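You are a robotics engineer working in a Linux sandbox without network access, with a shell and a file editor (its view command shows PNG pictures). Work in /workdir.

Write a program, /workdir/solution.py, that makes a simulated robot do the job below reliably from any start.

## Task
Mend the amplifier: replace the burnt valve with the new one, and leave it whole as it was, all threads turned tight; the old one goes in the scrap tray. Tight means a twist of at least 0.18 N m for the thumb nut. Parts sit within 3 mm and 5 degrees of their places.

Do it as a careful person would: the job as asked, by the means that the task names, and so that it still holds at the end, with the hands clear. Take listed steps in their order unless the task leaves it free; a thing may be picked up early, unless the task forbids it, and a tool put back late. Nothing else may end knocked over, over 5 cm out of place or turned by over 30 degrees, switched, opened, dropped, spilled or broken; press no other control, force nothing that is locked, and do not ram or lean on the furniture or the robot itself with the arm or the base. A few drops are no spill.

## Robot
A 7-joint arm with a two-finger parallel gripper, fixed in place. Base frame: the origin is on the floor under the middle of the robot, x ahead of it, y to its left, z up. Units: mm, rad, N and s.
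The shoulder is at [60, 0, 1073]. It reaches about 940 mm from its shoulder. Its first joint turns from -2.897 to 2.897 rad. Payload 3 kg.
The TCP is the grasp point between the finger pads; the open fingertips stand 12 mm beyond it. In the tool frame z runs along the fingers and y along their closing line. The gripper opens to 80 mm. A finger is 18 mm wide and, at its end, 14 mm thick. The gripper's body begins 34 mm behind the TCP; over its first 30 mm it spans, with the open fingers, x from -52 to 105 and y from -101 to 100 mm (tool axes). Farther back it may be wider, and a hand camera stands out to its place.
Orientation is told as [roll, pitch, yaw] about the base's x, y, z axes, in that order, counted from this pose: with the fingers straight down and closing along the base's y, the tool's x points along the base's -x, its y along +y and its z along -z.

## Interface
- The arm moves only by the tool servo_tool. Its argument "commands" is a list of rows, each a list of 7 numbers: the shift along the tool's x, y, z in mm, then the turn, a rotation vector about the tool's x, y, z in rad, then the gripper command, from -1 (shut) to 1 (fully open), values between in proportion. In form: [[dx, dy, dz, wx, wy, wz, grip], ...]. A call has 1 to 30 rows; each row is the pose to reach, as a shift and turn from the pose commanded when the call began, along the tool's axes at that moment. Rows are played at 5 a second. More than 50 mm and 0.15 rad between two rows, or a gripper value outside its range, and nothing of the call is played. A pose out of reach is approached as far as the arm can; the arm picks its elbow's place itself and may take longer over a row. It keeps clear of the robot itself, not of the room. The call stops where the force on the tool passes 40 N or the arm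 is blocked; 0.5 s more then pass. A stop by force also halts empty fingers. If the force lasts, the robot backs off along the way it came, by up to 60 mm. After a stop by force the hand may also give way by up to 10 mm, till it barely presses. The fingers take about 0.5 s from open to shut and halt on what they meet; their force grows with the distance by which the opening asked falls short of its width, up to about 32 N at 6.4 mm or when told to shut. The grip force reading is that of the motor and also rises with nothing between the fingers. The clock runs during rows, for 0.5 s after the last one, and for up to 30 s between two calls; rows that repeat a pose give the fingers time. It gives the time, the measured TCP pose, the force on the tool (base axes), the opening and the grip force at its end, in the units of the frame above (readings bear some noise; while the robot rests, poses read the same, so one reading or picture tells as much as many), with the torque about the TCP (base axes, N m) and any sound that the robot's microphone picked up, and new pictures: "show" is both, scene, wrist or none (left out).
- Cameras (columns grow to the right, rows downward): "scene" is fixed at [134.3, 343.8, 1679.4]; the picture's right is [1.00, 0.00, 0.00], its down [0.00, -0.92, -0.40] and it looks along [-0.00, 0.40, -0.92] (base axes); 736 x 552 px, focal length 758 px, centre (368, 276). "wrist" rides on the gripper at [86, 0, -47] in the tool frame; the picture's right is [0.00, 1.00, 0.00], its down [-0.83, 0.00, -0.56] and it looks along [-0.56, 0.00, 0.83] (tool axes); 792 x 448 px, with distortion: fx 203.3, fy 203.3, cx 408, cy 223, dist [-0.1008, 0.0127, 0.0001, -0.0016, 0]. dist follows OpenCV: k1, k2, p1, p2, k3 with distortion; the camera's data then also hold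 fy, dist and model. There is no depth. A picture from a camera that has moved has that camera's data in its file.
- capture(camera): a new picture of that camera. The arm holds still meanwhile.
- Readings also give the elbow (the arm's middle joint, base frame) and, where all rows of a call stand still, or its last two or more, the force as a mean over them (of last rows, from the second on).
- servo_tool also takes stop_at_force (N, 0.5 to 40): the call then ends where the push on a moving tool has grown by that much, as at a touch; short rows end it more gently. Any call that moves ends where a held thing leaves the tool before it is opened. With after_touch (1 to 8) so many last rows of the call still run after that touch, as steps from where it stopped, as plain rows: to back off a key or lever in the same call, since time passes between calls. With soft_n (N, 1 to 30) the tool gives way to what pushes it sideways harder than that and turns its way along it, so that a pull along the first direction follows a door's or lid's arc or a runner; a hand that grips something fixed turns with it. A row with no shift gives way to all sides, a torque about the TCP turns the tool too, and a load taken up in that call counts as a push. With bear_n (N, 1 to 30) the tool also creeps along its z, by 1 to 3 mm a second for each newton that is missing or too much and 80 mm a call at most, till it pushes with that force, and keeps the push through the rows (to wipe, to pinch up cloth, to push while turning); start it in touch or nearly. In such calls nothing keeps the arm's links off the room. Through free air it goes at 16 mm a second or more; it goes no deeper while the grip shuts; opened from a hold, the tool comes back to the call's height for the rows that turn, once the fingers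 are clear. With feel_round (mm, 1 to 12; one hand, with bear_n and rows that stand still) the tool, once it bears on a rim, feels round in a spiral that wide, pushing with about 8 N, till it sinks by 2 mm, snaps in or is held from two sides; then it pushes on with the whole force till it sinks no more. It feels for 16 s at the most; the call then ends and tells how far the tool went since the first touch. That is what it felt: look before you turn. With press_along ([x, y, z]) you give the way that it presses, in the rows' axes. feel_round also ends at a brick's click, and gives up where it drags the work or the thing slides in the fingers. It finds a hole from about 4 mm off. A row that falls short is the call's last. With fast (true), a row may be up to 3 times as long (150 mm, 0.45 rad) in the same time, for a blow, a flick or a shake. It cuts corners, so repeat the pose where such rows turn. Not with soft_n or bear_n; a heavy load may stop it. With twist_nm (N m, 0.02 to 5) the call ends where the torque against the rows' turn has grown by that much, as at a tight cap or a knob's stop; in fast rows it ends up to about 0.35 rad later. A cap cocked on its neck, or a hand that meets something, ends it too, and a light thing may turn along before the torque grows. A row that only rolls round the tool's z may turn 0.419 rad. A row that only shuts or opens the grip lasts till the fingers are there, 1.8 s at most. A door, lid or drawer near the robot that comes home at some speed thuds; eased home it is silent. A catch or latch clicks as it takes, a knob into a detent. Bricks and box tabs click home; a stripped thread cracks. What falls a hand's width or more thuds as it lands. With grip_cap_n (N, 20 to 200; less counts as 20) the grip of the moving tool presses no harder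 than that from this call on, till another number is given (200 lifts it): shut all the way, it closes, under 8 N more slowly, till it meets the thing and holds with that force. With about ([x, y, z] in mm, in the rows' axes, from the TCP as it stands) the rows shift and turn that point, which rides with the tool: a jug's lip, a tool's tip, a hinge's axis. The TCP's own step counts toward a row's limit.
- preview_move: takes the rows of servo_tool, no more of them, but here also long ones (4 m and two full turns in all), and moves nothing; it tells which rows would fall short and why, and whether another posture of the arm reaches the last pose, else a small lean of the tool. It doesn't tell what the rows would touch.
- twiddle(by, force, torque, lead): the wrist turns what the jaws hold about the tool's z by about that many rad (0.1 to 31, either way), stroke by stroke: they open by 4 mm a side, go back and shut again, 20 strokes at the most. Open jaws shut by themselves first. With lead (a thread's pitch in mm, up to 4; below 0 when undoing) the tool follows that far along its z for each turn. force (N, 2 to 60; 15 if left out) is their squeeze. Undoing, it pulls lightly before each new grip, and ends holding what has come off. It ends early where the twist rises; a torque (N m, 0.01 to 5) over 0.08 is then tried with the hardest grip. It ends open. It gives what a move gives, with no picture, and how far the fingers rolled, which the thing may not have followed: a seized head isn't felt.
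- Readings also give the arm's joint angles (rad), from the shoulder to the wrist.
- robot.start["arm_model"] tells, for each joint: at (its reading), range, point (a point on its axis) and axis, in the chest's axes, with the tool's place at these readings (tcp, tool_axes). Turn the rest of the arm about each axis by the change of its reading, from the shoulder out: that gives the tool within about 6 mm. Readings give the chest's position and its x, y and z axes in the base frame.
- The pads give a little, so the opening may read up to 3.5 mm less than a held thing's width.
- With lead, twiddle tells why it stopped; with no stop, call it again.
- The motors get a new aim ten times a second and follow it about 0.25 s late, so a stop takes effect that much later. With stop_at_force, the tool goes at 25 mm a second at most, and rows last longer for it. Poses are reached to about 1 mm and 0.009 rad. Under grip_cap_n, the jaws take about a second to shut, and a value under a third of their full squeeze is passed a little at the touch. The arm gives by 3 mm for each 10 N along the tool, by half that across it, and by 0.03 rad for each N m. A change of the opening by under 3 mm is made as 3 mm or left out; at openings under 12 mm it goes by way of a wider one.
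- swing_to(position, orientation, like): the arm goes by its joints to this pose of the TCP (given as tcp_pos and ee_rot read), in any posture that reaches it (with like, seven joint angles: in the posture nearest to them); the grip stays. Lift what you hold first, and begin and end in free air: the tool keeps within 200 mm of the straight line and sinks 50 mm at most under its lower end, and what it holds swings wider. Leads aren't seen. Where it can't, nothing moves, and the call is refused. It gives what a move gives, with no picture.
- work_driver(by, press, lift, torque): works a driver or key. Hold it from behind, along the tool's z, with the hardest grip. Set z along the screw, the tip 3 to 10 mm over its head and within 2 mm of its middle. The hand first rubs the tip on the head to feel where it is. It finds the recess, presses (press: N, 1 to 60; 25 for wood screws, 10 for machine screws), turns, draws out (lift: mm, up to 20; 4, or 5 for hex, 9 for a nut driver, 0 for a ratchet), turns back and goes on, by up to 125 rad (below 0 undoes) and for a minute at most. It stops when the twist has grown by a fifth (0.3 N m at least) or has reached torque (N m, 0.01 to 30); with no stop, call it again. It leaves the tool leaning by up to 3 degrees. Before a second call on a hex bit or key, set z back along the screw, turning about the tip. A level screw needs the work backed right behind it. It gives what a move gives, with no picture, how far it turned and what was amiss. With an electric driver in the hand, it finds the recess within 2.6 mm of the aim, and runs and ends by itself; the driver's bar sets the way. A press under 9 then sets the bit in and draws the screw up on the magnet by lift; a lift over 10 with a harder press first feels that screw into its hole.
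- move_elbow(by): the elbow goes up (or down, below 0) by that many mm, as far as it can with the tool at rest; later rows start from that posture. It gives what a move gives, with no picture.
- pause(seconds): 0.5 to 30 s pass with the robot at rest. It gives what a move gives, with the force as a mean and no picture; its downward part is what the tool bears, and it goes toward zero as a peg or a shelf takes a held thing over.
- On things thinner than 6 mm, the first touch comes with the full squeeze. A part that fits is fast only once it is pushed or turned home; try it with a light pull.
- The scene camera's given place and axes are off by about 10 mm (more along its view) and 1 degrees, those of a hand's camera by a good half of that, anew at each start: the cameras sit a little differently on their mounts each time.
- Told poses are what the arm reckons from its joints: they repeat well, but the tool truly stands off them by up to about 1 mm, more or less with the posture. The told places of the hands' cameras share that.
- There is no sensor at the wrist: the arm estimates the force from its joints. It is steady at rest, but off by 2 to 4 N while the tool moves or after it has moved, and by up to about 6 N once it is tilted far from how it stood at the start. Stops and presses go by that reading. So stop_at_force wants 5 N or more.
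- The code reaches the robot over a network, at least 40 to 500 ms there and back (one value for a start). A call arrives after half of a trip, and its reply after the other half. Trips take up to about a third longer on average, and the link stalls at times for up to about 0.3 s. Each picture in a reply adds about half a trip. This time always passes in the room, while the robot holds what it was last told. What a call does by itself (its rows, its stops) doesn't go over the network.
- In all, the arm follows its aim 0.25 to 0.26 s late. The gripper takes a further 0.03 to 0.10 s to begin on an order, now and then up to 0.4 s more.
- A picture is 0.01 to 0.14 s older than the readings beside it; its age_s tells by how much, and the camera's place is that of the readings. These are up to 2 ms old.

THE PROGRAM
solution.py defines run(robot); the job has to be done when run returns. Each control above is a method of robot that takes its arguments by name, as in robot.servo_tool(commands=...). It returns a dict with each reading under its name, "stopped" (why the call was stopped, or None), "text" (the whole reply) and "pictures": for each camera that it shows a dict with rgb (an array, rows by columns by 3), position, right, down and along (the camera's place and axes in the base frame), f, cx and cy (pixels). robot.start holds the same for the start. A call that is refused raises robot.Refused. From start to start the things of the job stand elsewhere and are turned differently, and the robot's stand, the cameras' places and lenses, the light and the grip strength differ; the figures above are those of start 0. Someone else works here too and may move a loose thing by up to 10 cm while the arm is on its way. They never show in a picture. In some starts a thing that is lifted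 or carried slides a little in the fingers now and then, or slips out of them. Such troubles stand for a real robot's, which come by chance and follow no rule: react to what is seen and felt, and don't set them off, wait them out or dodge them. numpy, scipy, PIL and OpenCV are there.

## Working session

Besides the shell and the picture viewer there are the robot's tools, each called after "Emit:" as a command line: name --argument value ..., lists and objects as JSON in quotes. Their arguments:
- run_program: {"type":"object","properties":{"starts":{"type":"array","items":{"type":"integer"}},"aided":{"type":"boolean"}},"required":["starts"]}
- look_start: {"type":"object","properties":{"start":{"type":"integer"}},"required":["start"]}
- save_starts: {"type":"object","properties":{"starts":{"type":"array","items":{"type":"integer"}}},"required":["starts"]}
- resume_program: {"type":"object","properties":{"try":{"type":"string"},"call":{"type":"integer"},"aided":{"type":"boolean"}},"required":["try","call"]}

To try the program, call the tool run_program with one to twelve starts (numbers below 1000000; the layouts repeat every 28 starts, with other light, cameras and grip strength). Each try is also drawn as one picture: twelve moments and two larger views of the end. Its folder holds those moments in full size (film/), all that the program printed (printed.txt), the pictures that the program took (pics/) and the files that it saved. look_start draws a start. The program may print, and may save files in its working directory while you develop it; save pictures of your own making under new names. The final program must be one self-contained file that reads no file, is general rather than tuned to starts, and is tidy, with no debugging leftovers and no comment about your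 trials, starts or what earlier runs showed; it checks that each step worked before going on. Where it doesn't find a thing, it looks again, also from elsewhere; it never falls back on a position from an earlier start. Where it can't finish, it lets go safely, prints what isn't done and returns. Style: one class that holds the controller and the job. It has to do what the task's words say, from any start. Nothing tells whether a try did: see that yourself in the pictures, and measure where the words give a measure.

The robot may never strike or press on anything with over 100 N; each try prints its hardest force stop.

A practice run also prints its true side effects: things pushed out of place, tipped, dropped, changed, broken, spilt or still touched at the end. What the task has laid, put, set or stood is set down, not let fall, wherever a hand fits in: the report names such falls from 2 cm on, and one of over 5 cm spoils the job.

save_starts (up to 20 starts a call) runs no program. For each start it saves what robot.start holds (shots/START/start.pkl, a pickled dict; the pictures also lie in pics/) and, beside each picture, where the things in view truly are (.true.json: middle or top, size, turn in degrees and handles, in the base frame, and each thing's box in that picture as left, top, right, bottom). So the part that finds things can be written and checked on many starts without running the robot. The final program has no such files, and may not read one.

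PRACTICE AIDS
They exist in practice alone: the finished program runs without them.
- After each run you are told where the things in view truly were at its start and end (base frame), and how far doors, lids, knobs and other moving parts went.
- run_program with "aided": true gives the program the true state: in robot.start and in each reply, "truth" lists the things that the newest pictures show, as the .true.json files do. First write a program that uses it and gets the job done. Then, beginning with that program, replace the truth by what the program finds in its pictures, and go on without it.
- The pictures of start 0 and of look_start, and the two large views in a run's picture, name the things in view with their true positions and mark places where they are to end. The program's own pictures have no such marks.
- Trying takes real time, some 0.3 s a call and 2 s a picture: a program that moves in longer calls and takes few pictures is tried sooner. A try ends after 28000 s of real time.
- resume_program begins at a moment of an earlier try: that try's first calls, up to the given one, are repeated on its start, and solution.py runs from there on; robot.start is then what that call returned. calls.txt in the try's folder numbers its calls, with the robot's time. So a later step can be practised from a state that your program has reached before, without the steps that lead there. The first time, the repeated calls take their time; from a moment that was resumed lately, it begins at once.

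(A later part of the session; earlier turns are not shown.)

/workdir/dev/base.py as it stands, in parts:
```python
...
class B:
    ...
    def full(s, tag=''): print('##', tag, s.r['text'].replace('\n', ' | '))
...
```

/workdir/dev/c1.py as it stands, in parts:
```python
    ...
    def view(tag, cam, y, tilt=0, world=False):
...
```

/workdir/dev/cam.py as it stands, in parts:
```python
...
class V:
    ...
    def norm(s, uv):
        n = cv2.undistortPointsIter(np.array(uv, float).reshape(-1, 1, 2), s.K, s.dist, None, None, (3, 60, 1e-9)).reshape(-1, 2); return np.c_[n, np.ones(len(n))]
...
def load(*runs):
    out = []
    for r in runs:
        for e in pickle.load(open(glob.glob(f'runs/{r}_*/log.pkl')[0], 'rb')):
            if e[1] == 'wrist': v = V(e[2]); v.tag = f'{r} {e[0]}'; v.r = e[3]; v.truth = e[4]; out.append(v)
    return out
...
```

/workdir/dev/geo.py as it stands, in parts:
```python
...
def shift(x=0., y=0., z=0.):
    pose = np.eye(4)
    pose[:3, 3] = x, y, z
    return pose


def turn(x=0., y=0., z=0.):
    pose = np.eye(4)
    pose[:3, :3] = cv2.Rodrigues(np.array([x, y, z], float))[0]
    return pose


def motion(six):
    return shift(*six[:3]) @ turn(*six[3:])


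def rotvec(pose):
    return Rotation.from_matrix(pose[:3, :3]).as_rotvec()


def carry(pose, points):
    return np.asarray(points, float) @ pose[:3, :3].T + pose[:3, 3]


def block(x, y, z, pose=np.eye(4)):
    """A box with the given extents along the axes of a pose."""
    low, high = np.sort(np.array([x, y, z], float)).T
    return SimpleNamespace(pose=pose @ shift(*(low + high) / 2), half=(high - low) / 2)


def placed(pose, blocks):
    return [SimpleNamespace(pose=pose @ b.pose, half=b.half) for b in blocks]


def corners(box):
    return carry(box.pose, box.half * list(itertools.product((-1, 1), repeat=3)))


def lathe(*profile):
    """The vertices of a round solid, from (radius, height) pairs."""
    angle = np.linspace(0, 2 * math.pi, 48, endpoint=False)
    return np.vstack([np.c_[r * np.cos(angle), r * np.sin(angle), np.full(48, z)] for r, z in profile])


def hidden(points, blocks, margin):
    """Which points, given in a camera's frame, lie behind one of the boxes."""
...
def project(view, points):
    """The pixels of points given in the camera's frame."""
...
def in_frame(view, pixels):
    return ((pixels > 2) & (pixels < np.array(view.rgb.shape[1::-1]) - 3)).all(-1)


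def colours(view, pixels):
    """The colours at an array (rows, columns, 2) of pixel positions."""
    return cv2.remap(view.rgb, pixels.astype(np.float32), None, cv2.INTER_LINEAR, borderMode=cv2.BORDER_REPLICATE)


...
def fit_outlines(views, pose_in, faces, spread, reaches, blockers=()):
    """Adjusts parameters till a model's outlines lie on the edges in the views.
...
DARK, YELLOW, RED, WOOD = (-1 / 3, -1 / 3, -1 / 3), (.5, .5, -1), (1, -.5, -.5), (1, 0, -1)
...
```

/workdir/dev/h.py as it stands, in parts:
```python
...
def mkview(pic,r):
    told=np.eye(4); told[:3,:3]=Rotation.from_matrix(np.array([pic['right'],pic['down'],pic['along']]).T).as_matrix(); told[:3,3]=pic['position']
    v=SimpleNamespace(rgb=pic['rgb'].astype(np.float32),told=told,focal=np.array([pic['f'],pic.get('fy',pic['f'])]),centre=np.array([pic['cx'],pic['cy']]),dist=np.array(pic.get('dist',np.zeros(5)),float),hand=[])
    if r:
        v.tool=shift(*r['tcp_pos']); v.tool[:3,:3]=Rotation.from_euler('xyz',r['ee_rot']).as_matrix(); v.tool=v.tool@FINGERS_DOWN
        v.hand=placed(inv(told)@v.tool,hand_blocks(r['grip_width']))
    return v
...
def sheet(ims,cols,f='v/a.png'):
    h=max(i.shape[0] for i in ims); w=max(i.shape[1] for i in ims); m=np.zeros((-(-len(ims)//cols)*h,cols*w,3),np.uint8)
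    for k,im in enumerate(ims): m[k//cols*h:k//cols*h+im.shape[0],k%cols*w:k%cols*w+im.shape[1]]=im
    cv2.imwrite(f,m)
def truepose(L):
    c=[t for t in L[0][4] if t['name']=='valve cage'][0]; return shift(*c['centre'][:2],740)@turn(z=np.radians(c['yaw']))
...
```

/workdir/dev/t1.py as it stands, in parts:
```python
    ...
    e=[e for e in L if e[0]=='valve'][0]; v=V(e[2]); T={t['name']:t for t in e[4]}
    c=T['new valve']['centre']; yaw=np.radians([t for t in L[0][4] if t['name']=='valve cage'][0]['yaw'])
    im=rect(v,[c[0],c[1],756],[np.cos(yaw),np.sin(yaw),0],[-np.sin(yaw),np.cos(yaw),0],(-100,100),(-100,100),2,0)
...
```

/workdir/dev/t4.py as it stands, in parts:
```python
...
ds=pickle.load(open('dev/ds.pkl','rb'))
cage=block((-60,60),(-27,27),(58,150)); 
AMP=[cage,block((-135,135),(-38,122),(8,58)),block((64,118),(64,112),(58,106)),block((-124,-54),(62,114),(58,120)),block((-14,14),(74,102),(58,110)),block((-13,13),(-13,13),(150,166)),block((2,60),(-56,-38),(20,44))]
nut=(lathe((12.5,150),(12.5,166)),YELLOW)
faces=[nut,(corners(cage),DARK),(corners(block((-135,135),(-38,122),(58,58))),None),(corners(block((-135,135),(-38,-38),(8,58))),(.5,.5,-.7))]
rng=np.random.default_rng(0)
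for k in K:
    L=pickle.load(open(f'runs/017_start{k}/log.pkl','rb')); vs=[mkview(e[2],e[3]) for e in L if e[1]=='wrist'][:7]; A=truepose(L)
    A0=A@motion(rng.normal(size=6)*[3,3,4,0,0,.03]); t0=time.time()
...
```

View /workdir/v/a.png

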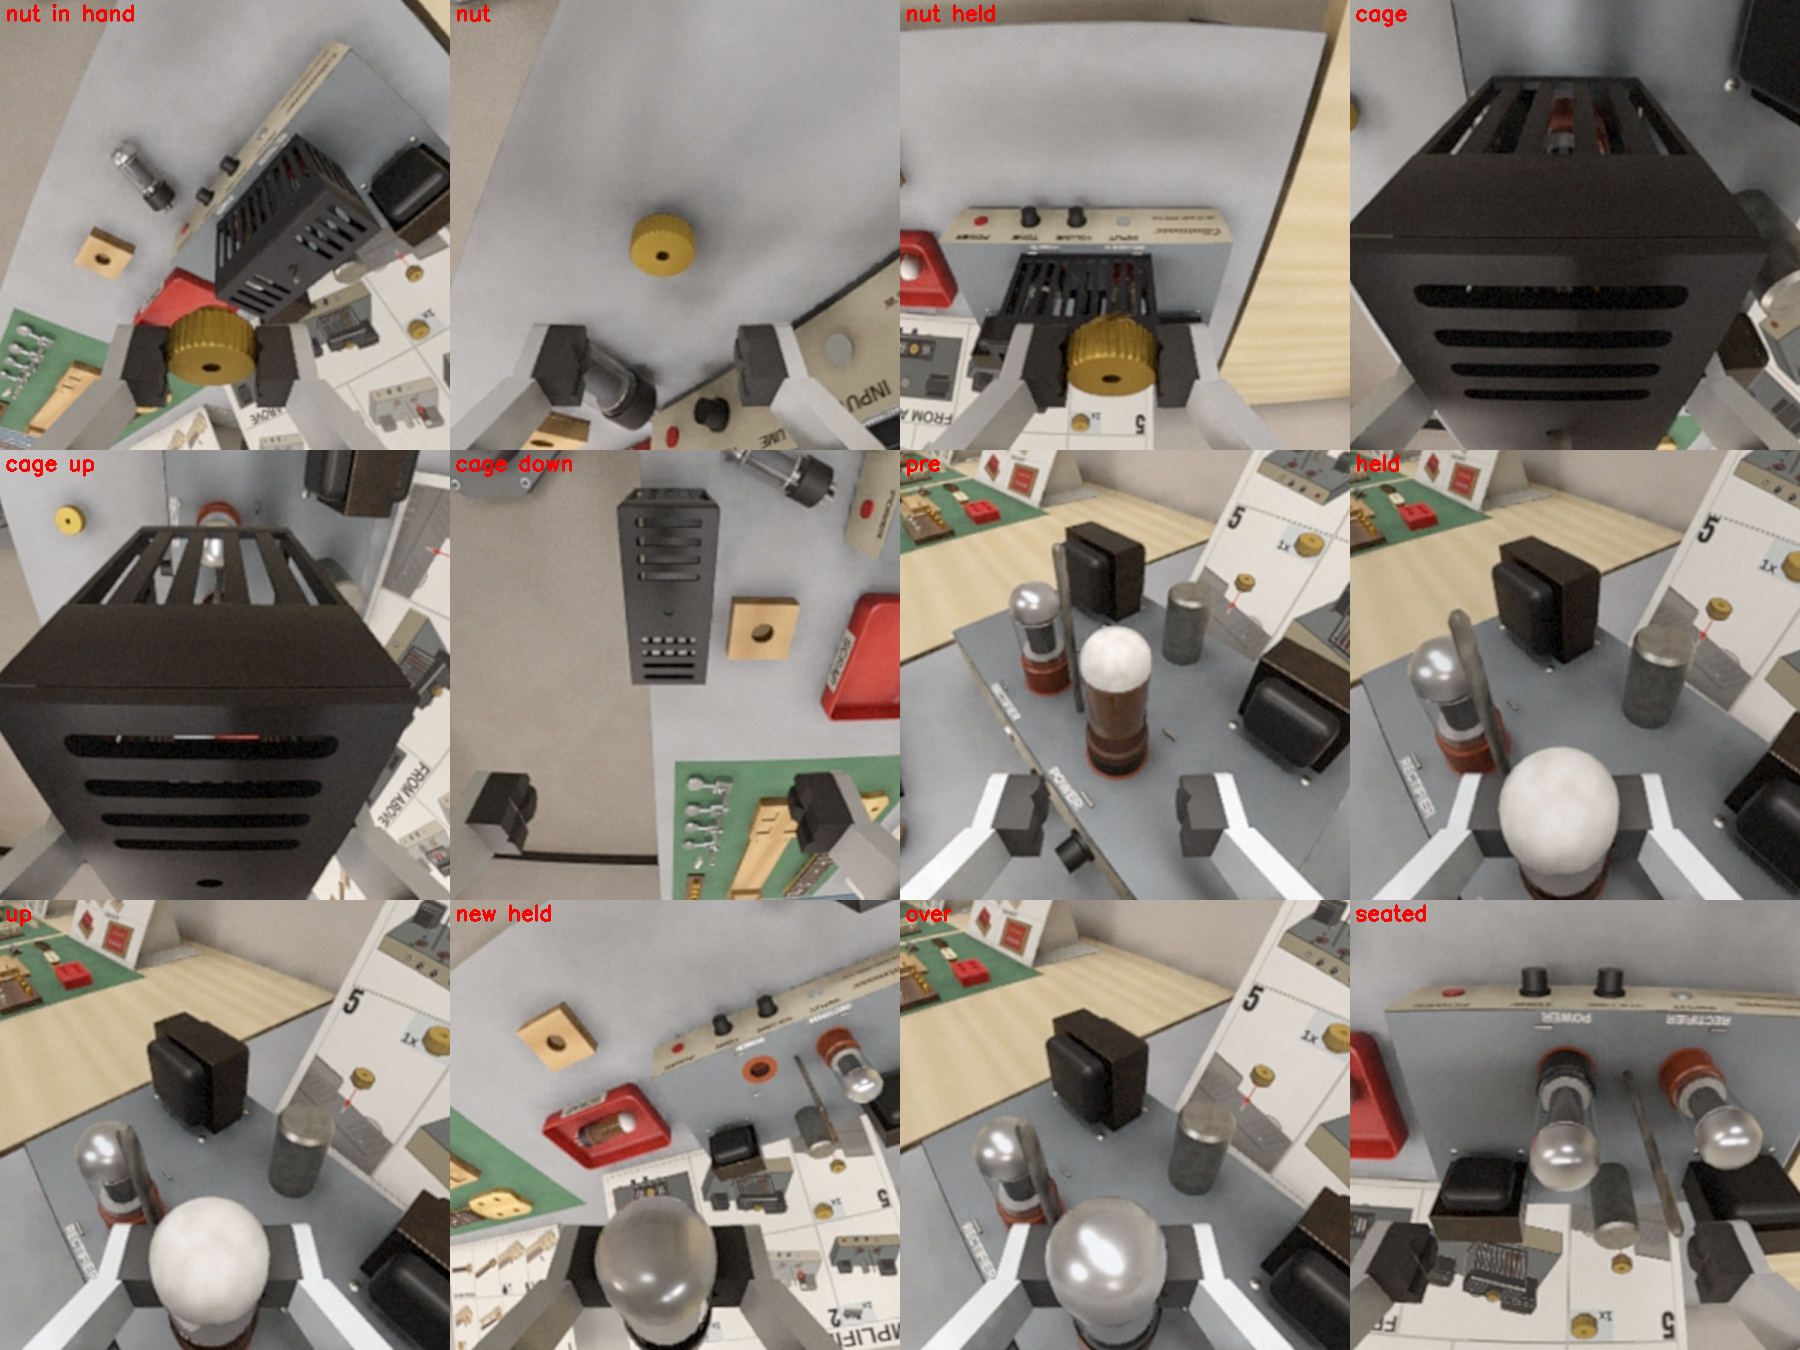

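```bash
cd /workdir && cat >> dev/geo.py <<'E'


def ground_plan(view, height, area, cell):
    """The picture laid on a level plane, the plane's points, and which of them the camera sees."""
    x, y = np.meshgrid(np.arange(*area[0], cell), np.arange(*area[1], cell))
    points = np.stack([x, y, np.full(x.shape, height)], -1)
    seen = carry(view.eye, points.reshape(-1, 3))
    pixels = project(view, seen)
    valid = in_frame(view, pixels) & (seen[:, 2] > 5) & ~hidden(seen, view.hand, 3)
    return colours(view, pixels.reshape(*x.shape, 2)), points, valid.reshape(x.shape)


def shade(rgb, tint):
    """One value per pixel: the darkness, or how strongly the tint's colour shows."""
    if tint == DARK:
        return -np.log(rgb.max(-1) + 20)
    if tint == YELLOW:
        return (np.minimum(rgb[..., 0], 1.25 * rgb[..., 1]) - 1.6 * rgb[..., 2]).clip(0) / (rgb.max(-1) + 25)
    if tint == RED:
        return (rgb[..., 0] - 1.9 * rgb[..., 1]).clip(0) / (rgb.max(-1) + 25)
    return (np.minimum(rgb[..., 0], 1.4 * rgb[..., 1]) - 1.3 * rgb[..., 2]).clip(0) / (rgb.max(-1) + 25)


def match_plan(image, valid, patches, yaws, cell, noise):
    """Correlates a pattern of (x range, y range, value) patches with a plan, at its best yaw for each cell."""
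    size = int(max(math.hypot(max(map(abs, x)), max(map(abs, y))) for x, y, _ in patches) / cell) + 1
    grid = np.mgrid[-size:size + 1, -size:size + 1] * cell
    mask = valid.astype(np.float32)
    image = (image - np.median(image)).astype(np.float32) * mask
    scores = []
    for yaw in yaws:
        u, v = grid[1] * math.cos(yaw) + grid[0] * math.sin(yaw), grid[0] * math.cos(yaw) - grid[1] * math.sin(yaw)
        pattern = np.full(u.shape, np.nan, np.float32)
        for (x0, x1), (y0, y1), value in patches:
            pattern[(u >= x0) & (u <= x1) & (v >= y0) & (v <= y1)] = value
        share = np.isfinite(pattern).astype(np.float32) / np.float32(np.isfinite(pattern).sum())
        pattern = np.nan_to_num((pattern - np.nanmean(pattern)) / np.nanstd(pattern))
        product, mean, square, cover = (cv2.filter2D(a, -1, b, borderType=cv2.BORDER_CONSTANT) for a, b in (
            (image, share * pattern), (image, share), (image * image, share), (mask, share)))
        scores.append(product / np.sqrt((square - mean ** 2).clip(0) + noise ** 2) * (cover > .7) * mask)
    return np.max(scores, 0), np.asarray(yaws)[np.argmax(scores, 0)]


def peaks(score, count, least):
    """The cells of the highest separate maxima."""
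    rows, columns = np.nonzero((score >= cv2.dilate(score, np.ones((15, 15), np.uint8))) & (score > least))
    return [(rows[k], columns[k]) for k in np.argsort(-score[rows, columns])[:count]]
E
cat > dev/t6.py <<'E'
from h import *
import json
def samples():
    P=[];Vv=[]
    for x,y,z,val in (((-55,55),(18,24),150,1),((-55,55),(-24,-18),150,1),((-57,-30),(-24,24),150,1),((30,57),(-24,24),150,1),((68,114),(74,100),106,1),((-120,-58),(74,100),120,1),((85,130),(-33,30),58,0),((-130,-85),(-33,30),58,0),((-125,125),(-38,-38),50,-.3),((-125,125),(-90,-70),0,-.2),((-50,-20),(108,118),58,0),((25,55),(108,118),58,0)):
        g=np.array([(a,b,z) for a in np.linspace(*x,6) for b in np.linspace(*y,3)]); P.append(g); Vv+=[val]*len(g)
    return np.vstack(P),np.array(Vv,float)
S,SV=samples(); SV=(SV-SV.mean())/SV.std()
def coarse(v,z0=906):
    v.eye=inv(v.told)
    rgb,pts,valid=ground_plan(v,z0,((-1000,1000),(-1000,1000)),3)
    sc,_=match_plan(shade(rgb,YELLOW),valid,[((-24,24),(-24,24),0),((-10,10),(-10,10),1)],[0],3,.05)
    out=[]
    for c in peaks(sc,8,.4):
        eye=v.told[:3,3]; ray=(pts[c]-eye)/(z0-eye[2])
        poses=[shift(*(eye+ray*(z-eye[2])))@turn(z=yaw)@shift(z=-162) for z in z0+np.arange(-120,121,20) for yaw in np.radians(np.arange(0,360,5))]
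        px=np.array([project(v,carry(v.eye@T,S)) for T in poses]); g=shade(colours(v,px),DARK)
        s=(g@SV)/len(SV)/np.sqrt(g.var(1)+.01); k=s.argmax(); out.append((s[k],sc[c],poses[k]))
    return sorted(out,key=lambda o:-o[0])
for i in range(28):
    s=pickle.load(open(f'shots/{i}/start.pkl','rb'))
    c=[t for cam in ('scene','wrist') for t in json.load(open(f'shots/{i}/pics/000_{cam}.true.json'))['things'] if t['name']=='valve cage'][0]; A=shift(*c['centre'][:2],740)@turn(z=np.radians(c['yaw']))
    line=f'{i}'
    for cam in ('scene','wrist'):
        t0=time.time(); v=mkview(s['pictures'][cam],s if cam=='wrist' else None); o=coarse(v)
        if not o: line+=' none'; continue
        E=inv(A)@o[0][2]; line+=f' | {cam} {o[0][0]:.2f} {o[0][1]:.2f} next {o[1][0] if len(o)>1 else 0:.2f} err {carry(E,[0,0,162]).round()-[0,0,162]} {np.degrees(rotvec(E)[2]):.0f}'
    print(line,round(time.time()-t0,1))
E
python dev/t6.py
```

```text
0 | scene 0.84 0.79 next -0.01 err [  2.  13. -16.] 0 | wrist 0.81 0.46 next 0.53 err [ 1228. -2180.  -116.] -50 1.2
1 | scene 0.68 0.76 next 0.29 err [  9.  23. -36.] -5 | wrist 0.82 0.80 next 0.43 err [ -0.   8. -16.] -0 1.2
2 | scene 0.83 0.77 next 0.32 err [ 21.  16. -76.] 0 | wrist 0.77 0.60 next 0.51 err [ 1146. -1990.   -96.] 110 1.2
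3 | scene 0.83 0.77 next 0.34 err [ -4.  17. -56.] -0 | wrist 0.81 0.47 next 0.77 err [-510.   13. -116.] 85 1.1
4 | scene 0.85 0.80 next 0.54 err [ -1. -17.  24.] -0 | wrist 0.75 0.79 next 0.62 err [  1.  10. -16.] -0 1.2
5 | scene 0.87 0.79 next 0.21 err [ 1. -4. 24.] -0 | wrist 0.59 0.54 next 0.56 err [592. 362.   4.] -0 1.2
6 | scene 0.81 0.77 next 0.33 err [ -8.  25. -36.] -0 | wrist 0.72 0.53 next 0.71 err [-600.  423. -116.] 105 1.2
7 | scene 0.84 0.75 next 0.21 err [-26.  11. -96.] -0 | wrist 0.81 0.80 next 0.46 err [6. 0. 4.] -0 1.2
8 | scene 0.84 0.80 next 0.51 err [ -2.  17. -36.] 0 | wrist 0.76 0.50 next 0.52 err [ 1158. -2040.  -116.] -45 1.0
9 | scene 0.78 0.80 next 0.14 err [-30.  30. -96.] -0 | wrist 0.83 0.81 next 0.70 err [ -3.   0. -16.] -0 1.2
10 | scene 0.74 0.77 next 0.60 err [ -67.   37. -116.] 5 | wrist 0.82 0.79 next 0.24 err [ 1. -9.  4.] -0 1.2
11 | scene 0.86 0.80 next 0.14 err [ -3. -20.   4.] -0 | wrist 0.57 0.46 next 0.47 err [ 922.   85. -116.] -5 1.2
12 | scene 0.84 0.79 next 0.28 err [  8.  11. -36.] -0 | wrist 0.73 0.73 next 0.47 err [8. 4. 4.] -0 1.2
13 | scene 0.41 0.42 next 0.39 err [193. 181.  84.] 100 | wrist 0.77 0.80 next 0.54 err [  6.  -1. -16.] -0 1.1
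14 | scene 0.69 0.77 next 0.21 err [ 56.  29. -76.] -0 | wrist 0.75 0.75 next 0.56 err [ -9.  14. -16.] -0 1.1
15 | scene 0.72 0.78 next 0.13 err [ 4. 10.  4.] -0 | wrist 0.75 0.77 next 0.49 err [  5.  12. -16.] -0 1.1
16 | scene 0.72 0.74 next 0.71 err [5. 3. 4.] 0 | wrist 0.48 0.52 next 0.46 err [ 796. -147. -116.] 0 1.2
17 | scene 0.73 0.78 next 0.45 err [   1.   35. -116.] -5 | wrist 0.82 0.79 next 0.72 err [ -8.   1. -16.] 0 1.2
18 | scene 0.87 0.80 next 0.22 err [ 9. -4.  4.] -0 | wrist 0.70 0.55 next 0.66 err [-431. -191.  124.] 10 1.2
19 | scene 0.80 0.77 next 0.41 err [ 25.  38. -56.] -5 | wrist 0.44 0.50 next 0.42 err [ 827. -119.  -16.] -115 1.2
20 | scene 0.85 0.78 next 0.25 err [-11.   1. -36.] -0 | wrist 0.67 0.74 next 0.50 err [-14.   8. -16.] -0 1.4
21 | scene 0.78 0.76 next 0.66 err [  1.  27. -36.] -0 | wrist 0.54 0.73 next 0.53 err [ -3.  22. -16.] 5 1.6
22 | scene 0.83 0.79 next 0.47 err [ -4.  13. -16.] -0 | wrist 0.67 0.69 next 0.61 err [-19.  12. -16.] -0 1.2
23 | scene 0.80 0.77 next 0.74 err [21.  7.  4.] -0 | wrist 0.71 0.55 next 0.62 err [-294.   42.   24.] 175 1.2
24 | scene 0.83 0.80 next 0.49 err [  9.  -6. -16.] -0 | wrist 0.56 0.68 next 0.46 err [   1. -160.   84.] -175 1.3
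25 | scene 0.84 0.77 next 0.12 err [-16.   2.  24.] -0 | wrist 0.66 0.40 next 0.62 err [-510.   25. -116.] 80 1.1
26 | scene 0.83 0.67 next 0.31 err [  21.   22. -116.] -0 | wrist 0.54 0.70 next 0.22 err [-63.  32. -56.] -5 0.8
27 | scene 0.86 0.74 next 0.08 err [-15.  14. -16.] -0 | wrist 0.56 0.68 next 0.51 err [ 160. -108.  124.] 170 1.2
```

```bash
cd /workdir && cat > dev/t7.py <<'E'
from h import *
import json
ims=[]
for i in range(28):
    s=pickle.load(open(f'shots/{i}/start.pkl','rb'))
    for cam in ('scene','wrist'):
        t=[t for t in json.load(open(f'shots/{i}/pics/000_{cam}.true.json'))['things'] if t['name']=='thumb nut' and 'box' in t]
        if t and cam=='scene':
            b=t[0]['box']; x,y=(b[0]+b[2])//2,(b[1]+b[3])//2; im=np.pad(s['pictures'][cam]['rgb'],((40,40),(40,40),(0,0)))[y:y+80,x:x+80]
            print(i,im[37:43,44:46].reshape(-1,3).mean(0).round(),end='; ')
            sh=(shade(im.astype(np.float32),YELLOW)*400).clip(0,255).astype(np.uint8)
            ims.append(cv2.resize(np.hstack([im[...,::-1],np.dstack([sh]*3)]),None,fx=1.5,fy=1.5))
sheet(ims,6)
E
python dev/t7.py
```

```text
0 [184. 139.  45.]; 1 [190. 146.  51.]; 2 [216. 177.  64.]; 3 [218. 175.  65.]; 4 [226. 180.  70.]; 5 [164. 136.  51.]; 6 [190. 145.  46.]; 7 [220. 186.  74.]; 8 [203. 160.  60.]; 9 [188. 148.  53.]; 10 [178. 141.  56.]; 11 [198. 158.  62.]; 12 [252. 191.  72.]; 13 [237. 235. 166.]; 14 [156. 120.  39.]; 15 [198. 153.  56.]; 16 [190. 146.  52.]; 17 [242. 200.  75.]; 18 [193. 157.  61.]; 19 [192. 153.  53.]; 20 [250. 200.  86.]; 21 [214. 165.  56.]; 22 [244. 193.  80.]; 23 [198. 149.  52.]; 24 [186. 159.  60.]; 25 [219. 173.  63.]; 26 [254. 242. 125.]; 27 [255. 209.  82.]; 
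```

View /workdir/v/a.png

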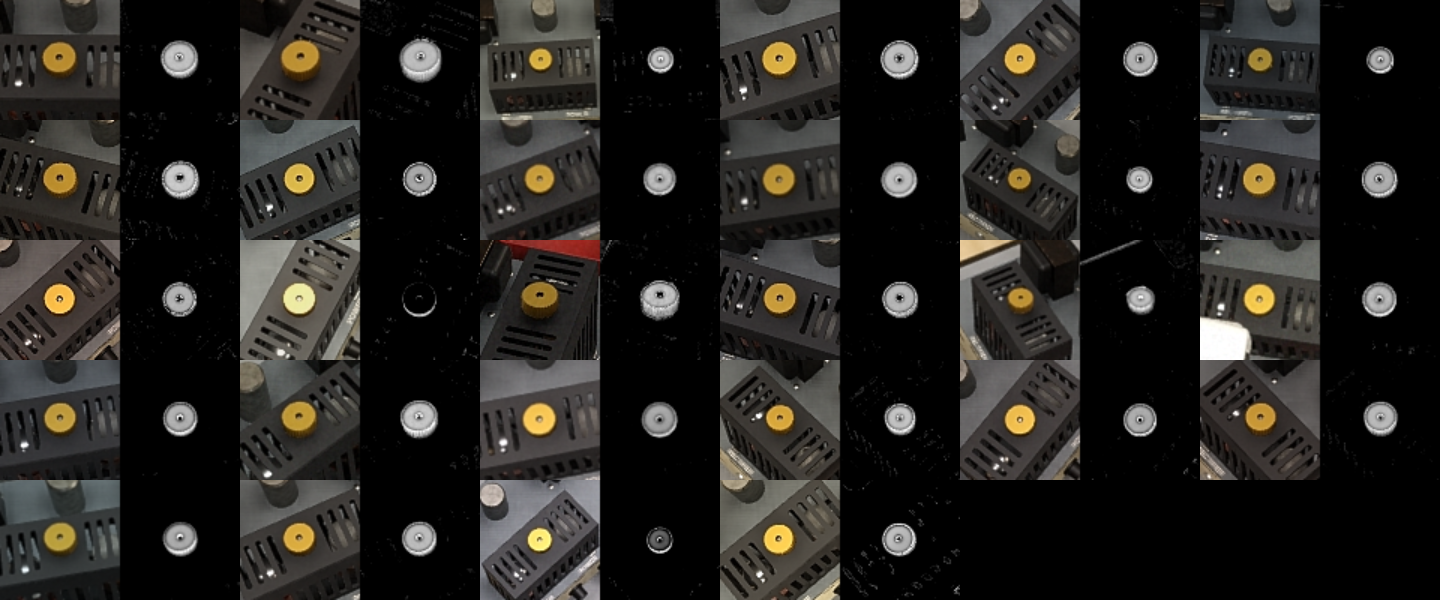

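```bash
cd /workdir && python - <<'E'
import re
s=open('dev/geo.py').read()
a=s.index("    if tint == YELLOW:"); b=s.index("def match_plan")
s=s[:a]+'''    if tint == RED:
        return (rgb[..., 0] - 1.9 * rgb[..., 1]).clip(0) / (rgb.max(-1) + 25)
    return (np.minimum(rgb[..., 0], 1.3 * rgb[..., 1]) - 1.15 * rgb[..., 2]).clip(0) / (rgb.max(-1) + 25)


'''+s[b:]
open('dev/geo.py','w').write(s)
s=open('dev/t6.py').read()
s=s.replace("out.append((s[k],sc[c],poses[k]))","""T=poses[k]
        if s[k]<.4: continue
        x,q=fit_outlines([v],lambda x,v: v.eye@T@shift(*x[:3])@turn(z=x[3]),faces,[30,30,60,.1],(12,8,4,2),AMP); out.append((q,s[k],T@shift(*x[:3])@turn(z=x[3])))""")
s=s.replace("def coarse","""cage=block((-60,60),(-27,27),(58,150)); 
AMP=[cage,block((-135,135),(-38,122),(8,58)),block((64,118),(64,112),(58,106)),block((-124,-54),(62,114),(58,120)),block((-14,14),(74,102),(58,110)),block((-8,8),(-8,8),(150,166)),block((2,60),(-56,-38),(20,44))]
nut=(lathe((12.5,150),(12.5,166)),YELLOW)
faces=[nut,(corners(cage),DARK),(corners(block((-135,135),(-38,122),(58,58))),None),(corners(block((-135,135),(-38,-38),(8,58))),(.5,.5,-.7))]
def coarse""").replace("(-1000,1000),(-1000,1000)),3)","(-1000,1000),(-1000,1000)),3)").replace("peaks(sc,8,.4)","peaks(sc,10,.3)")
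open('dev/t6.py','w').write(s)
E
python dev/t6.py
```

```text
0 | scene 0.91 0.84 next 0.19 err [3. 4. 4.] -0 | wrist 0.34 0.51 next 0.24 err [ 845. -154. -109.] 10 2.5
1 | scene 0.90 0.68 next 0.00 err [-9. 10. -4.] -0 | wrist 0.86 0.82 next 0.68 err [ 2.  4. -8.] -0 2.2
2 | scene 0.84 0.83 next 0.00 err [24. -8. -9.] -0 | wrist 0.21 0.77 next 0.20 err [ 1152. -1992.   -73.] 104 2.6
3 | scene 0.88 0.83 next 0.00 err [-1. -8. 16.] -0 | wrist 0.91 0.77 next 0.34 err [ 4.  4. -5.] 0 2.0
4 | scene 0.84 0.85 next 0.19 err [  4. -11.  -2.] 1 | wrist 0.87 0.75 next 0.31 err [ 5.  7. -9.] -0 2.5
5 | scene 0.93 0.88 next 0.15 err [-1.  3. 12.] 0 | wrist 0.89 0.55 next 0.50 err [-2.  2. -8.] -1 1.9
6 | scene 0.91 0.81 next 0.18 err [-1. 17. -3.] -0 | wrist 0.36 0.71 next 0.26 err [ 7. -1.  6.] 5 1.9
7 | scene 0.85 0.84 next 0.13 err [-25. -15.  14.] 0 | wrist 0.86 0.81 next 0.30 err [ 7. -1.  8.] -0 1.6
8 | scene 0.85 0.84 next 0.08 err [-4.  7. -7.] 1 | wrist 0.26 0.76 next 0.21 err [ 1158. -2045.  -113.] -46 1.6
9 | scene 0.69 0.78 next 0.00 err [-18.   8. -10.] 1 | wrist 0.75 0.83 next 0.28 err [-5. -4. -8.] 1 2.2
10 | scene 0.75 0.75 next 0.20 err [-30.  -4.   6.] 1 | wrist 0.79 0.82 next 0.30 err [  1. -10.   4.] 0 2.2
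11 | scene 0.72 0.86 next 0.00 err [ -7. -18. -13.] 0 | wrist 0.43 0.52 next 0.36 err [ 958.  118. -153.] -1 1.7
12 | scene 0.91 0.84 next 0.28 err [4. 2. 2.] -0 | wrist 0.47 0.74 next 0.23 err [-2. 13. -5.] -6 1.5
13 | scene 0.86 0.74 next 0.19 err [19.  9. -5.] 0 | wrist 0.80 0.77 next 0.25 err [  8.  -4. -10.] 0 1.5
14 | scene 0.90 0.65 next 0.00 err [ 13.  14. -27.] 0 | wrist 0.84 0.75 next 0.12 err [-6.  7. -8.] -0 1.6
15 | scene 0.68 0.74 next 0.06 err [ 2. 16. -7.] 1 | wrist 0.80 0.47 next 0.73 err [ 756. -135.  -85.] 0 1.7
16 | scene 0.87 0.74 next 0.34 err [-7. 11. -9.] 0 | wrist 0.78 0.45 next 0.42 err [  2.  -4. -10.] -0 1.5
17 | scene 0.56 0.73 next 0.14 err [ 12.  12. -22.] 1 | wrist 0.80 0.82 next 0.38 err [ -5.  -3. -12.] 0 1.6
18 | scene 0.92 0.86 next 0.31 err [ 9. -6. 13.] -0 | wrist 0.89 0.60 next 0.38 err [-5. -4. -8.] 0 1.6
19 | scene 0.81 0.79 next 0.16 err [12.  9.  3.] -0 | wrist 0.16 0.44 next 0.09 err [ 786. -118.   24.] -92 1.5
20 | scene 0.81 0.85 next 0.00 err [ -8. -10.   4.] 0 | wrist 0.81 0.67 next 0.20 err [-6. -3. -5.] -0 1.4
21 | scene 0.85 0.78 next 0.18 err [  8.  24. -19.] 0 | wrist 0.84 0.49 next 0.38 err [-4.  6.  1.] 0 1.6
22 | scene 0.80 0.83 next 0.26 err [ -7.  14. -14.] -0 | wrist 0.79 0.70 next 0.19 err [ 1. -5.  6.] -1 1.8
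23 | scene 0.90 0.81 next 0.18 err [17. 11. -3.] -0 | wrist 0.83 0.59 next 0.27 err [ 11.  11. -17.] 0 1.5
24 | scene 0.82 0.83 next 0.17 err [ 11. -15.   0.] 0 | wrist 0.45 0.56 next 0.31 err [  -0. -182.   96.] 180 1.5
25 | scene 0.90 0.86 next 0.15 err [-16.  13.   7.] -0 | wrist 0.78 0.58 next 0.24 err [14. 12. -8.] -0 1.7
26 | scene 0.82 0.81 next 0.29 err [  9.  -3. -12.] 0 | wrist 0.88 0.54 next 0.35 err [10. -8. -2.] 0 1.6
27 | scene 0.94 0.86 next 0.19 err [-15.   6.  12.] -0 | wrist 0.26 0.58 next 0.17 err [216. 215. -58.] -177 1.6
```

```bash
cd /workdir && cat >> dev/h.py <<'E'
cage=block((-60,60),(-27,27),(58,150))
AMP=[cage,block((-135,135),(-38,122),(8,58)),block((64,118),(64,112),(58,106)),block((-124,-54),(62,114),(58,120)),block((-14,14),(74,102),(58,110)),block((-8,8),(-8,8),(150,166)),block((2,60),(-56,-38),(20,44))]
nut=(lathe((12.5,150),(12.5,166)),YELLOW)
faces=[nut,(corners(cage),DARK),(corners(block((-135,135),(-38,122),(58,58))),None),(corners(block((-135,135),(-38,-38),(8,58))),(.5,.5,-.7))]
def calib(vs,A0,lean=.003,faces=faces):
    M=np.eye(4)
    def cam(x,v):
        at=shift(*v.tool[:3,3]); return at@turn(*x[10:12])@inv(at)@v.told@M@motion(x[:6])
    for fs,re in (([faces[0]],(20,10)),(faces[:2],(10,6)),(faces,(5,3,2,2))):
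        x,q=fit_outlines(vs,lambda x,v: inv(cam(x,v))@A0@shift(*x[6:9])@turn(z=x[9]),fs,[5]*3+[.01]*3+[10,10,10,.05]+[lean if len(fs)>2 else 1e-7]*2,re,AMP)
        A0=A0@shift(*x[6:9])@turn(z=x[9])
        for v in vs: v.eye=inv(cam(x,v))@A0
        M=M@motion(x[:6])
    return M,A0,q,x[10:]
def loadrun(k):
    L=pickle.load(open(f'runs/017_start{k}/log.pkl','rb')); vs={e[0]:mkview(e[2],e[3]) for e in L if e[1]=='wrist'}; A=truepose(L)
    M,A0,q,ln=calib(list(vs.values())[:7],A,1e-7)
    for v in vs.values(): v.eye=inv(v.told@M)@A0
    T={t['name']:t for e in L for t in e[4]}
    return vs,M,A0,T
E
cat > dev/t8.py <<'E'
from h import *
for k in K:
    L=pickle.load(open(f'runs/017_start{k}/log.pkl','rb')); vs=[mkview(e[2],e[3]) for e in L if e[1]=='wrist'][:7]; A=truepose(L)
    line=str(k)
    for lean in (1e-7,.003):
        M,A0,q,ln=calib(vs,A,lean); E=inv(A)@A0
        line+=f' | q {q:.2f} err {E[:3,3].round(1)} {np.degrees(rotvec(E)[2]):.2f} M {M[:3,3].round(1)} lean {np.degrees(ln).round(2)}'
    print(line)
VP=[((-22,66),(-25,25),0),((-18,-10),(-11,11),np.nan),((-10,11),(-16,16),1),((11,18),(-14,14),np.nan),((18,52),(-14,14),.15),((18,52),(-8,8),.4),((52,70),(-14,14),np.nan)]
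acc=[]
for k in K:
    vs,M,A0,T=loadrun(k); tv=carry(inv(A0),T['new valve']['centre']); line=f'{k} true {tv.round()}'
    for tag in ('bench1','bench2','valve'):
        v=vs[tag]; t0=time.time()
        rgb,pts,valid=ground_plan(v,16,((-200,480),(-240,160)),2)
        valid&=~hidden(carry(v.eye,pts.reshape(-1,3)),placed(v.eye,AMP),0).reshape(valid.shape)
        g=shade(rgb,DARK); g=np.maximum(g,np.median(g[valid])-.1)
        sc,yaw=match_plan(g,valid,VP,np.radians(np.arange(0,360,10)),2,.15)
        pk=peaks(sc,3,.2); c=pk[0]
        P=shift(*pts[c])@turn(z=yaw[c])@turn(y=math.pi/2+.035)@shift(z=-21.5)
        line+=f' | {[round(float(sc[c]),2) for c in pk]} d {norm(carry(P,[0,0,45.5])-tv):.0f}'
    fs=[(lathe((16,11),(16,32)),DARK),(lathe((8.5,40),(8.5,70)),DARK)]
    pose=lambda x: shift(*x[:2],x[3])@shift(*P[:3,3])@turn(z=x[2])@shift(*-P[:3,3])@P
    x,q=fit_outlines([v],lambda x,v: v.eye@pose(x),fs,[5,5,.15,.5],(6,4,2,2)); P=pose(x)
    print(line,round(q,2),(carry(P,[0,0,45.5])-tv).round(1),round(time.time()-t0,1))
    s,t=np.meshgrid(np.arange(-10,100,.125),np.arange(-25,25,.125)); W=carry(v.eye@P,np.c_[0*s.ravel(),t.ravel(),s.ravel()])
    im=colours(v,project(v,W).reshape(*s.shape,2)); acc.append(im/np.median(im[:20],axis=(0,1))*190)
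ims=[]
for im in [np.mean(acc,0)]+acc[:5]:
    im=im.clip(0,255).astype(np.uint8)[...,::-1].copy()
    for s in range(0,100,10): cv2.line(im,((s+10)*8,0),((s+10)*8,25),(0,0,255)); cv2.putText(im,str(s),((s+10)*8,40),0,.5,(0,0,255))
    for t in range(-20,21,5): cv2.line(im,(0,(t+25)*8),(25,(t+25)*8),(0,0,255))
    ims.append(im)
sheet(ims,2)
E
python dev/t8.py
```

```text
1 | q 0.85 err [-0.  -1.5 -0.3] 0.07 M [-3.  -0.2 -9.7] lean [-0. -0.] | q 0.85 err [ 0.2 -1.4 -0.3] 0.08 M [-3.1 -0.2 -9.7] lean [-0.04 -0.05]
2 | q 0.83 err [-1.5 -0.2 -0.6] 0.01 M [-0.3 -3.9  0.5] lean [ 0. -0.] | q 0.83 err [-1.   0.1 -0.5] 0.02 M [-0.8 -3.6  0.4] lean [ 0.07 -0.15]
3 | q 0.83 err [0.7 0.8 0.7] 0.02 M [-1.7  0.4 -7.1] lean [ 0. -0.] | q 0.83 err [1.  1.2 0.9] 0.02 M [-2.1  0.9 -7.2] lean [ 0.01 -0.14]
5 | q 0.85 err [-0.4  0.5  0.1] -0.12 M [-6.2  0.6 -4.1] lean [-0. -0.] | q 0.86 err [-0.1  1.3  0.8] -0.13 M [-6.7  1.6 -4.3] lean [-0.1  -0.24]
9 | q 0.80 err [-0.9 -0.1 -1.7] 0.06 M [-1.5  4.5 -2.3] lean [-0.  0.] | q 0.80 err [-0.2  0.1 -1.6] 0.06 M [-2.2  4.7 -2.4] lean [-0.18  0.11]
12 | q 0.86 err [ 0.4  1.  -0.6] -0.01 M [ 2.8 -3.2  3.4] lean [-0.  0.] | q 0.86 err [ 1.3  1.5 -0.3] -0.02 M [ 2.  -2.6  3.2] lean [-0.27  0.07]
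13 | q 0.83 err [-0.6  1.1  0.7] 0.08 M [ 5.2  1.7 -5.9] lean [-0. -0.] | q 0.83 err [-0.2  1.4  0.9] 0.08 M [ 4.8  2.1 -6. ] lean [-0.03 -0.15]
15 | q 0.84 err [ 0.9 -1.1 -1.2] -0.04 M [-0.8 -3.3  0.1] lean [-0. -0.] | q 0.84 err [ 1.4 -1.  -1.2] -0.03 M [-1.2 -3.   0. ] lean [-0.06 -0.12]
17 | q 0.82 err [-1.6 -0.3 -1.1] -0.03 M [ 2.2 -1.7 -9.8] lean [-0.  0.] | q 0.82 err [-0.7  0.  -0.9] -0.02 M [ 1.3 -1.1 -9.9] lean [-0.11  0.22]
19 | q 0.79 err [-0.2 -2.8 -1.1] -0.15 M [ 2.8 -4.9 -1.8] lean [ 0. -0.] | q 0.79 err [ 0.2 -2.1 -0.5] -0.14 M [ 2.3 -4.2 -2.1] lean [ 0.04 -0.23]
21 | q 0.84 err [-0.9  1.  -0.3] 0.03 M [-4.7  0.6 -0.4] lean [-0. -0.] | q 0.84 err [-0.6  1.2 -0.2] 0.03 M [-5.   0.8 -0.5] lean [-0.03 -0.13]
23 | q 0.86 err [-1.4 -1.  -1.2] -0.03 M [  6.1  -7.  -10.6] lean [ 0. -0.] | q 0.86 err [-1.3 -0.8 -0.9] -0.03 M [  6.   -6.7 -10.7] lean [-0.01 -0.08]
1 true [267. -75.  15.] | [0.76, 0.64, 0.62] d 8 | [0.77, 0.57, 0.56] d 3 | [0.76, 0.58, 0.56] d 3 0.92 [-0.4 -1.7 -0.3] 1.5
2 true [  83. -108.   16.] | [0.75, 0.62, 0.58] d 4 | [0.67, 0.57, 0.53] d 7 | [0.73, 0.66, 0.61] d 4 0.85 [-1.9  0.1 -0.7] 1.5
3 true [ 288. -150.   14.] | [0.66, 0.63, 0.57] d 192 | [0.82, 0.54, 0.53] d 2 | [0.83, 0.63, 0.57] d 3 0.82 [0.1 0.7 0.6] 1.5
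5 true [  98. -117.   15.] | [0.8, 0.67, 0.63] d 3 | [0.76, 0.6, 0.57] d 4 | [0.78, 0.63, 0.56] d 2 0.92 [-0.5  0.8  0.2] 1.3
9 true [190. -99.  17.] | [0.75, 0.63, 0.62] d 47 | [0.76, 0.55, 0.54] d 6 | [0.79, 0.64, 0.62] d 3 0.92 [-1.5 -0.7 -1.7] 1.3
12 true [-16. -92.  16.] | [0.82, 0.63, 0.62] d 2 | [0.64, 0.57, 0.53] d 46 | [0.8, 0.64, 0.57] d 1 0.85 [ 0.5  0.7 -0.6] 1.6
13 true [ 217. -107.   14.] | [0.69, 0.64, 0.6] d 13 | [0.8, 0.58, 0.53] d 2 | [0.75, 0.57, 0.56] d 1 0.79 [-1.2  1.3  0.7] 1.6
15 true [ -48. -100.   16.] | [0.81, 0.65, 0.6] d 2 | [0.76, 0.54, 0.53] d 10 | [0.82, 0.62, 0.6] d 1 0.93 [ 0.5 -0.9 -1.2] 1.0
17 true [223.   3.  16.] | [0.84, 0.62, 0.62] d 8 | [0.76, 0.64, 0.59] d 2 | [0.78, 0.6, 0.58] d 4 0.51 [-2.9  1.4 -1.1] 1.1
19 true [ 341. -107.   16.] | [0.7, 0.68, 0.64] d 41 | [0.76, 0.58, 0.55] d 2 | [0.76, 0.62, 0.61] d 47 0.46 [-20.5  40.1  -1. ] 1.4
21 true [ 321. -176.   15.] | [0.71, 0.63, 0.61] d 47 | [0.79, 0.55, 0.54] d 3 | [0.78, 0.65, 0.62] d 5 0.88 [-2.   0.4 -0.3] 1.4
23 true [303.  25.  16.] | [0.69, 0.64, 0.64] d 48 | [0.65, 0.61, 0.6] d 48 | [0.74, 0.63, 0.59] d 3 0.77 [-1.6 -1.1 -1.2] 1.5
```

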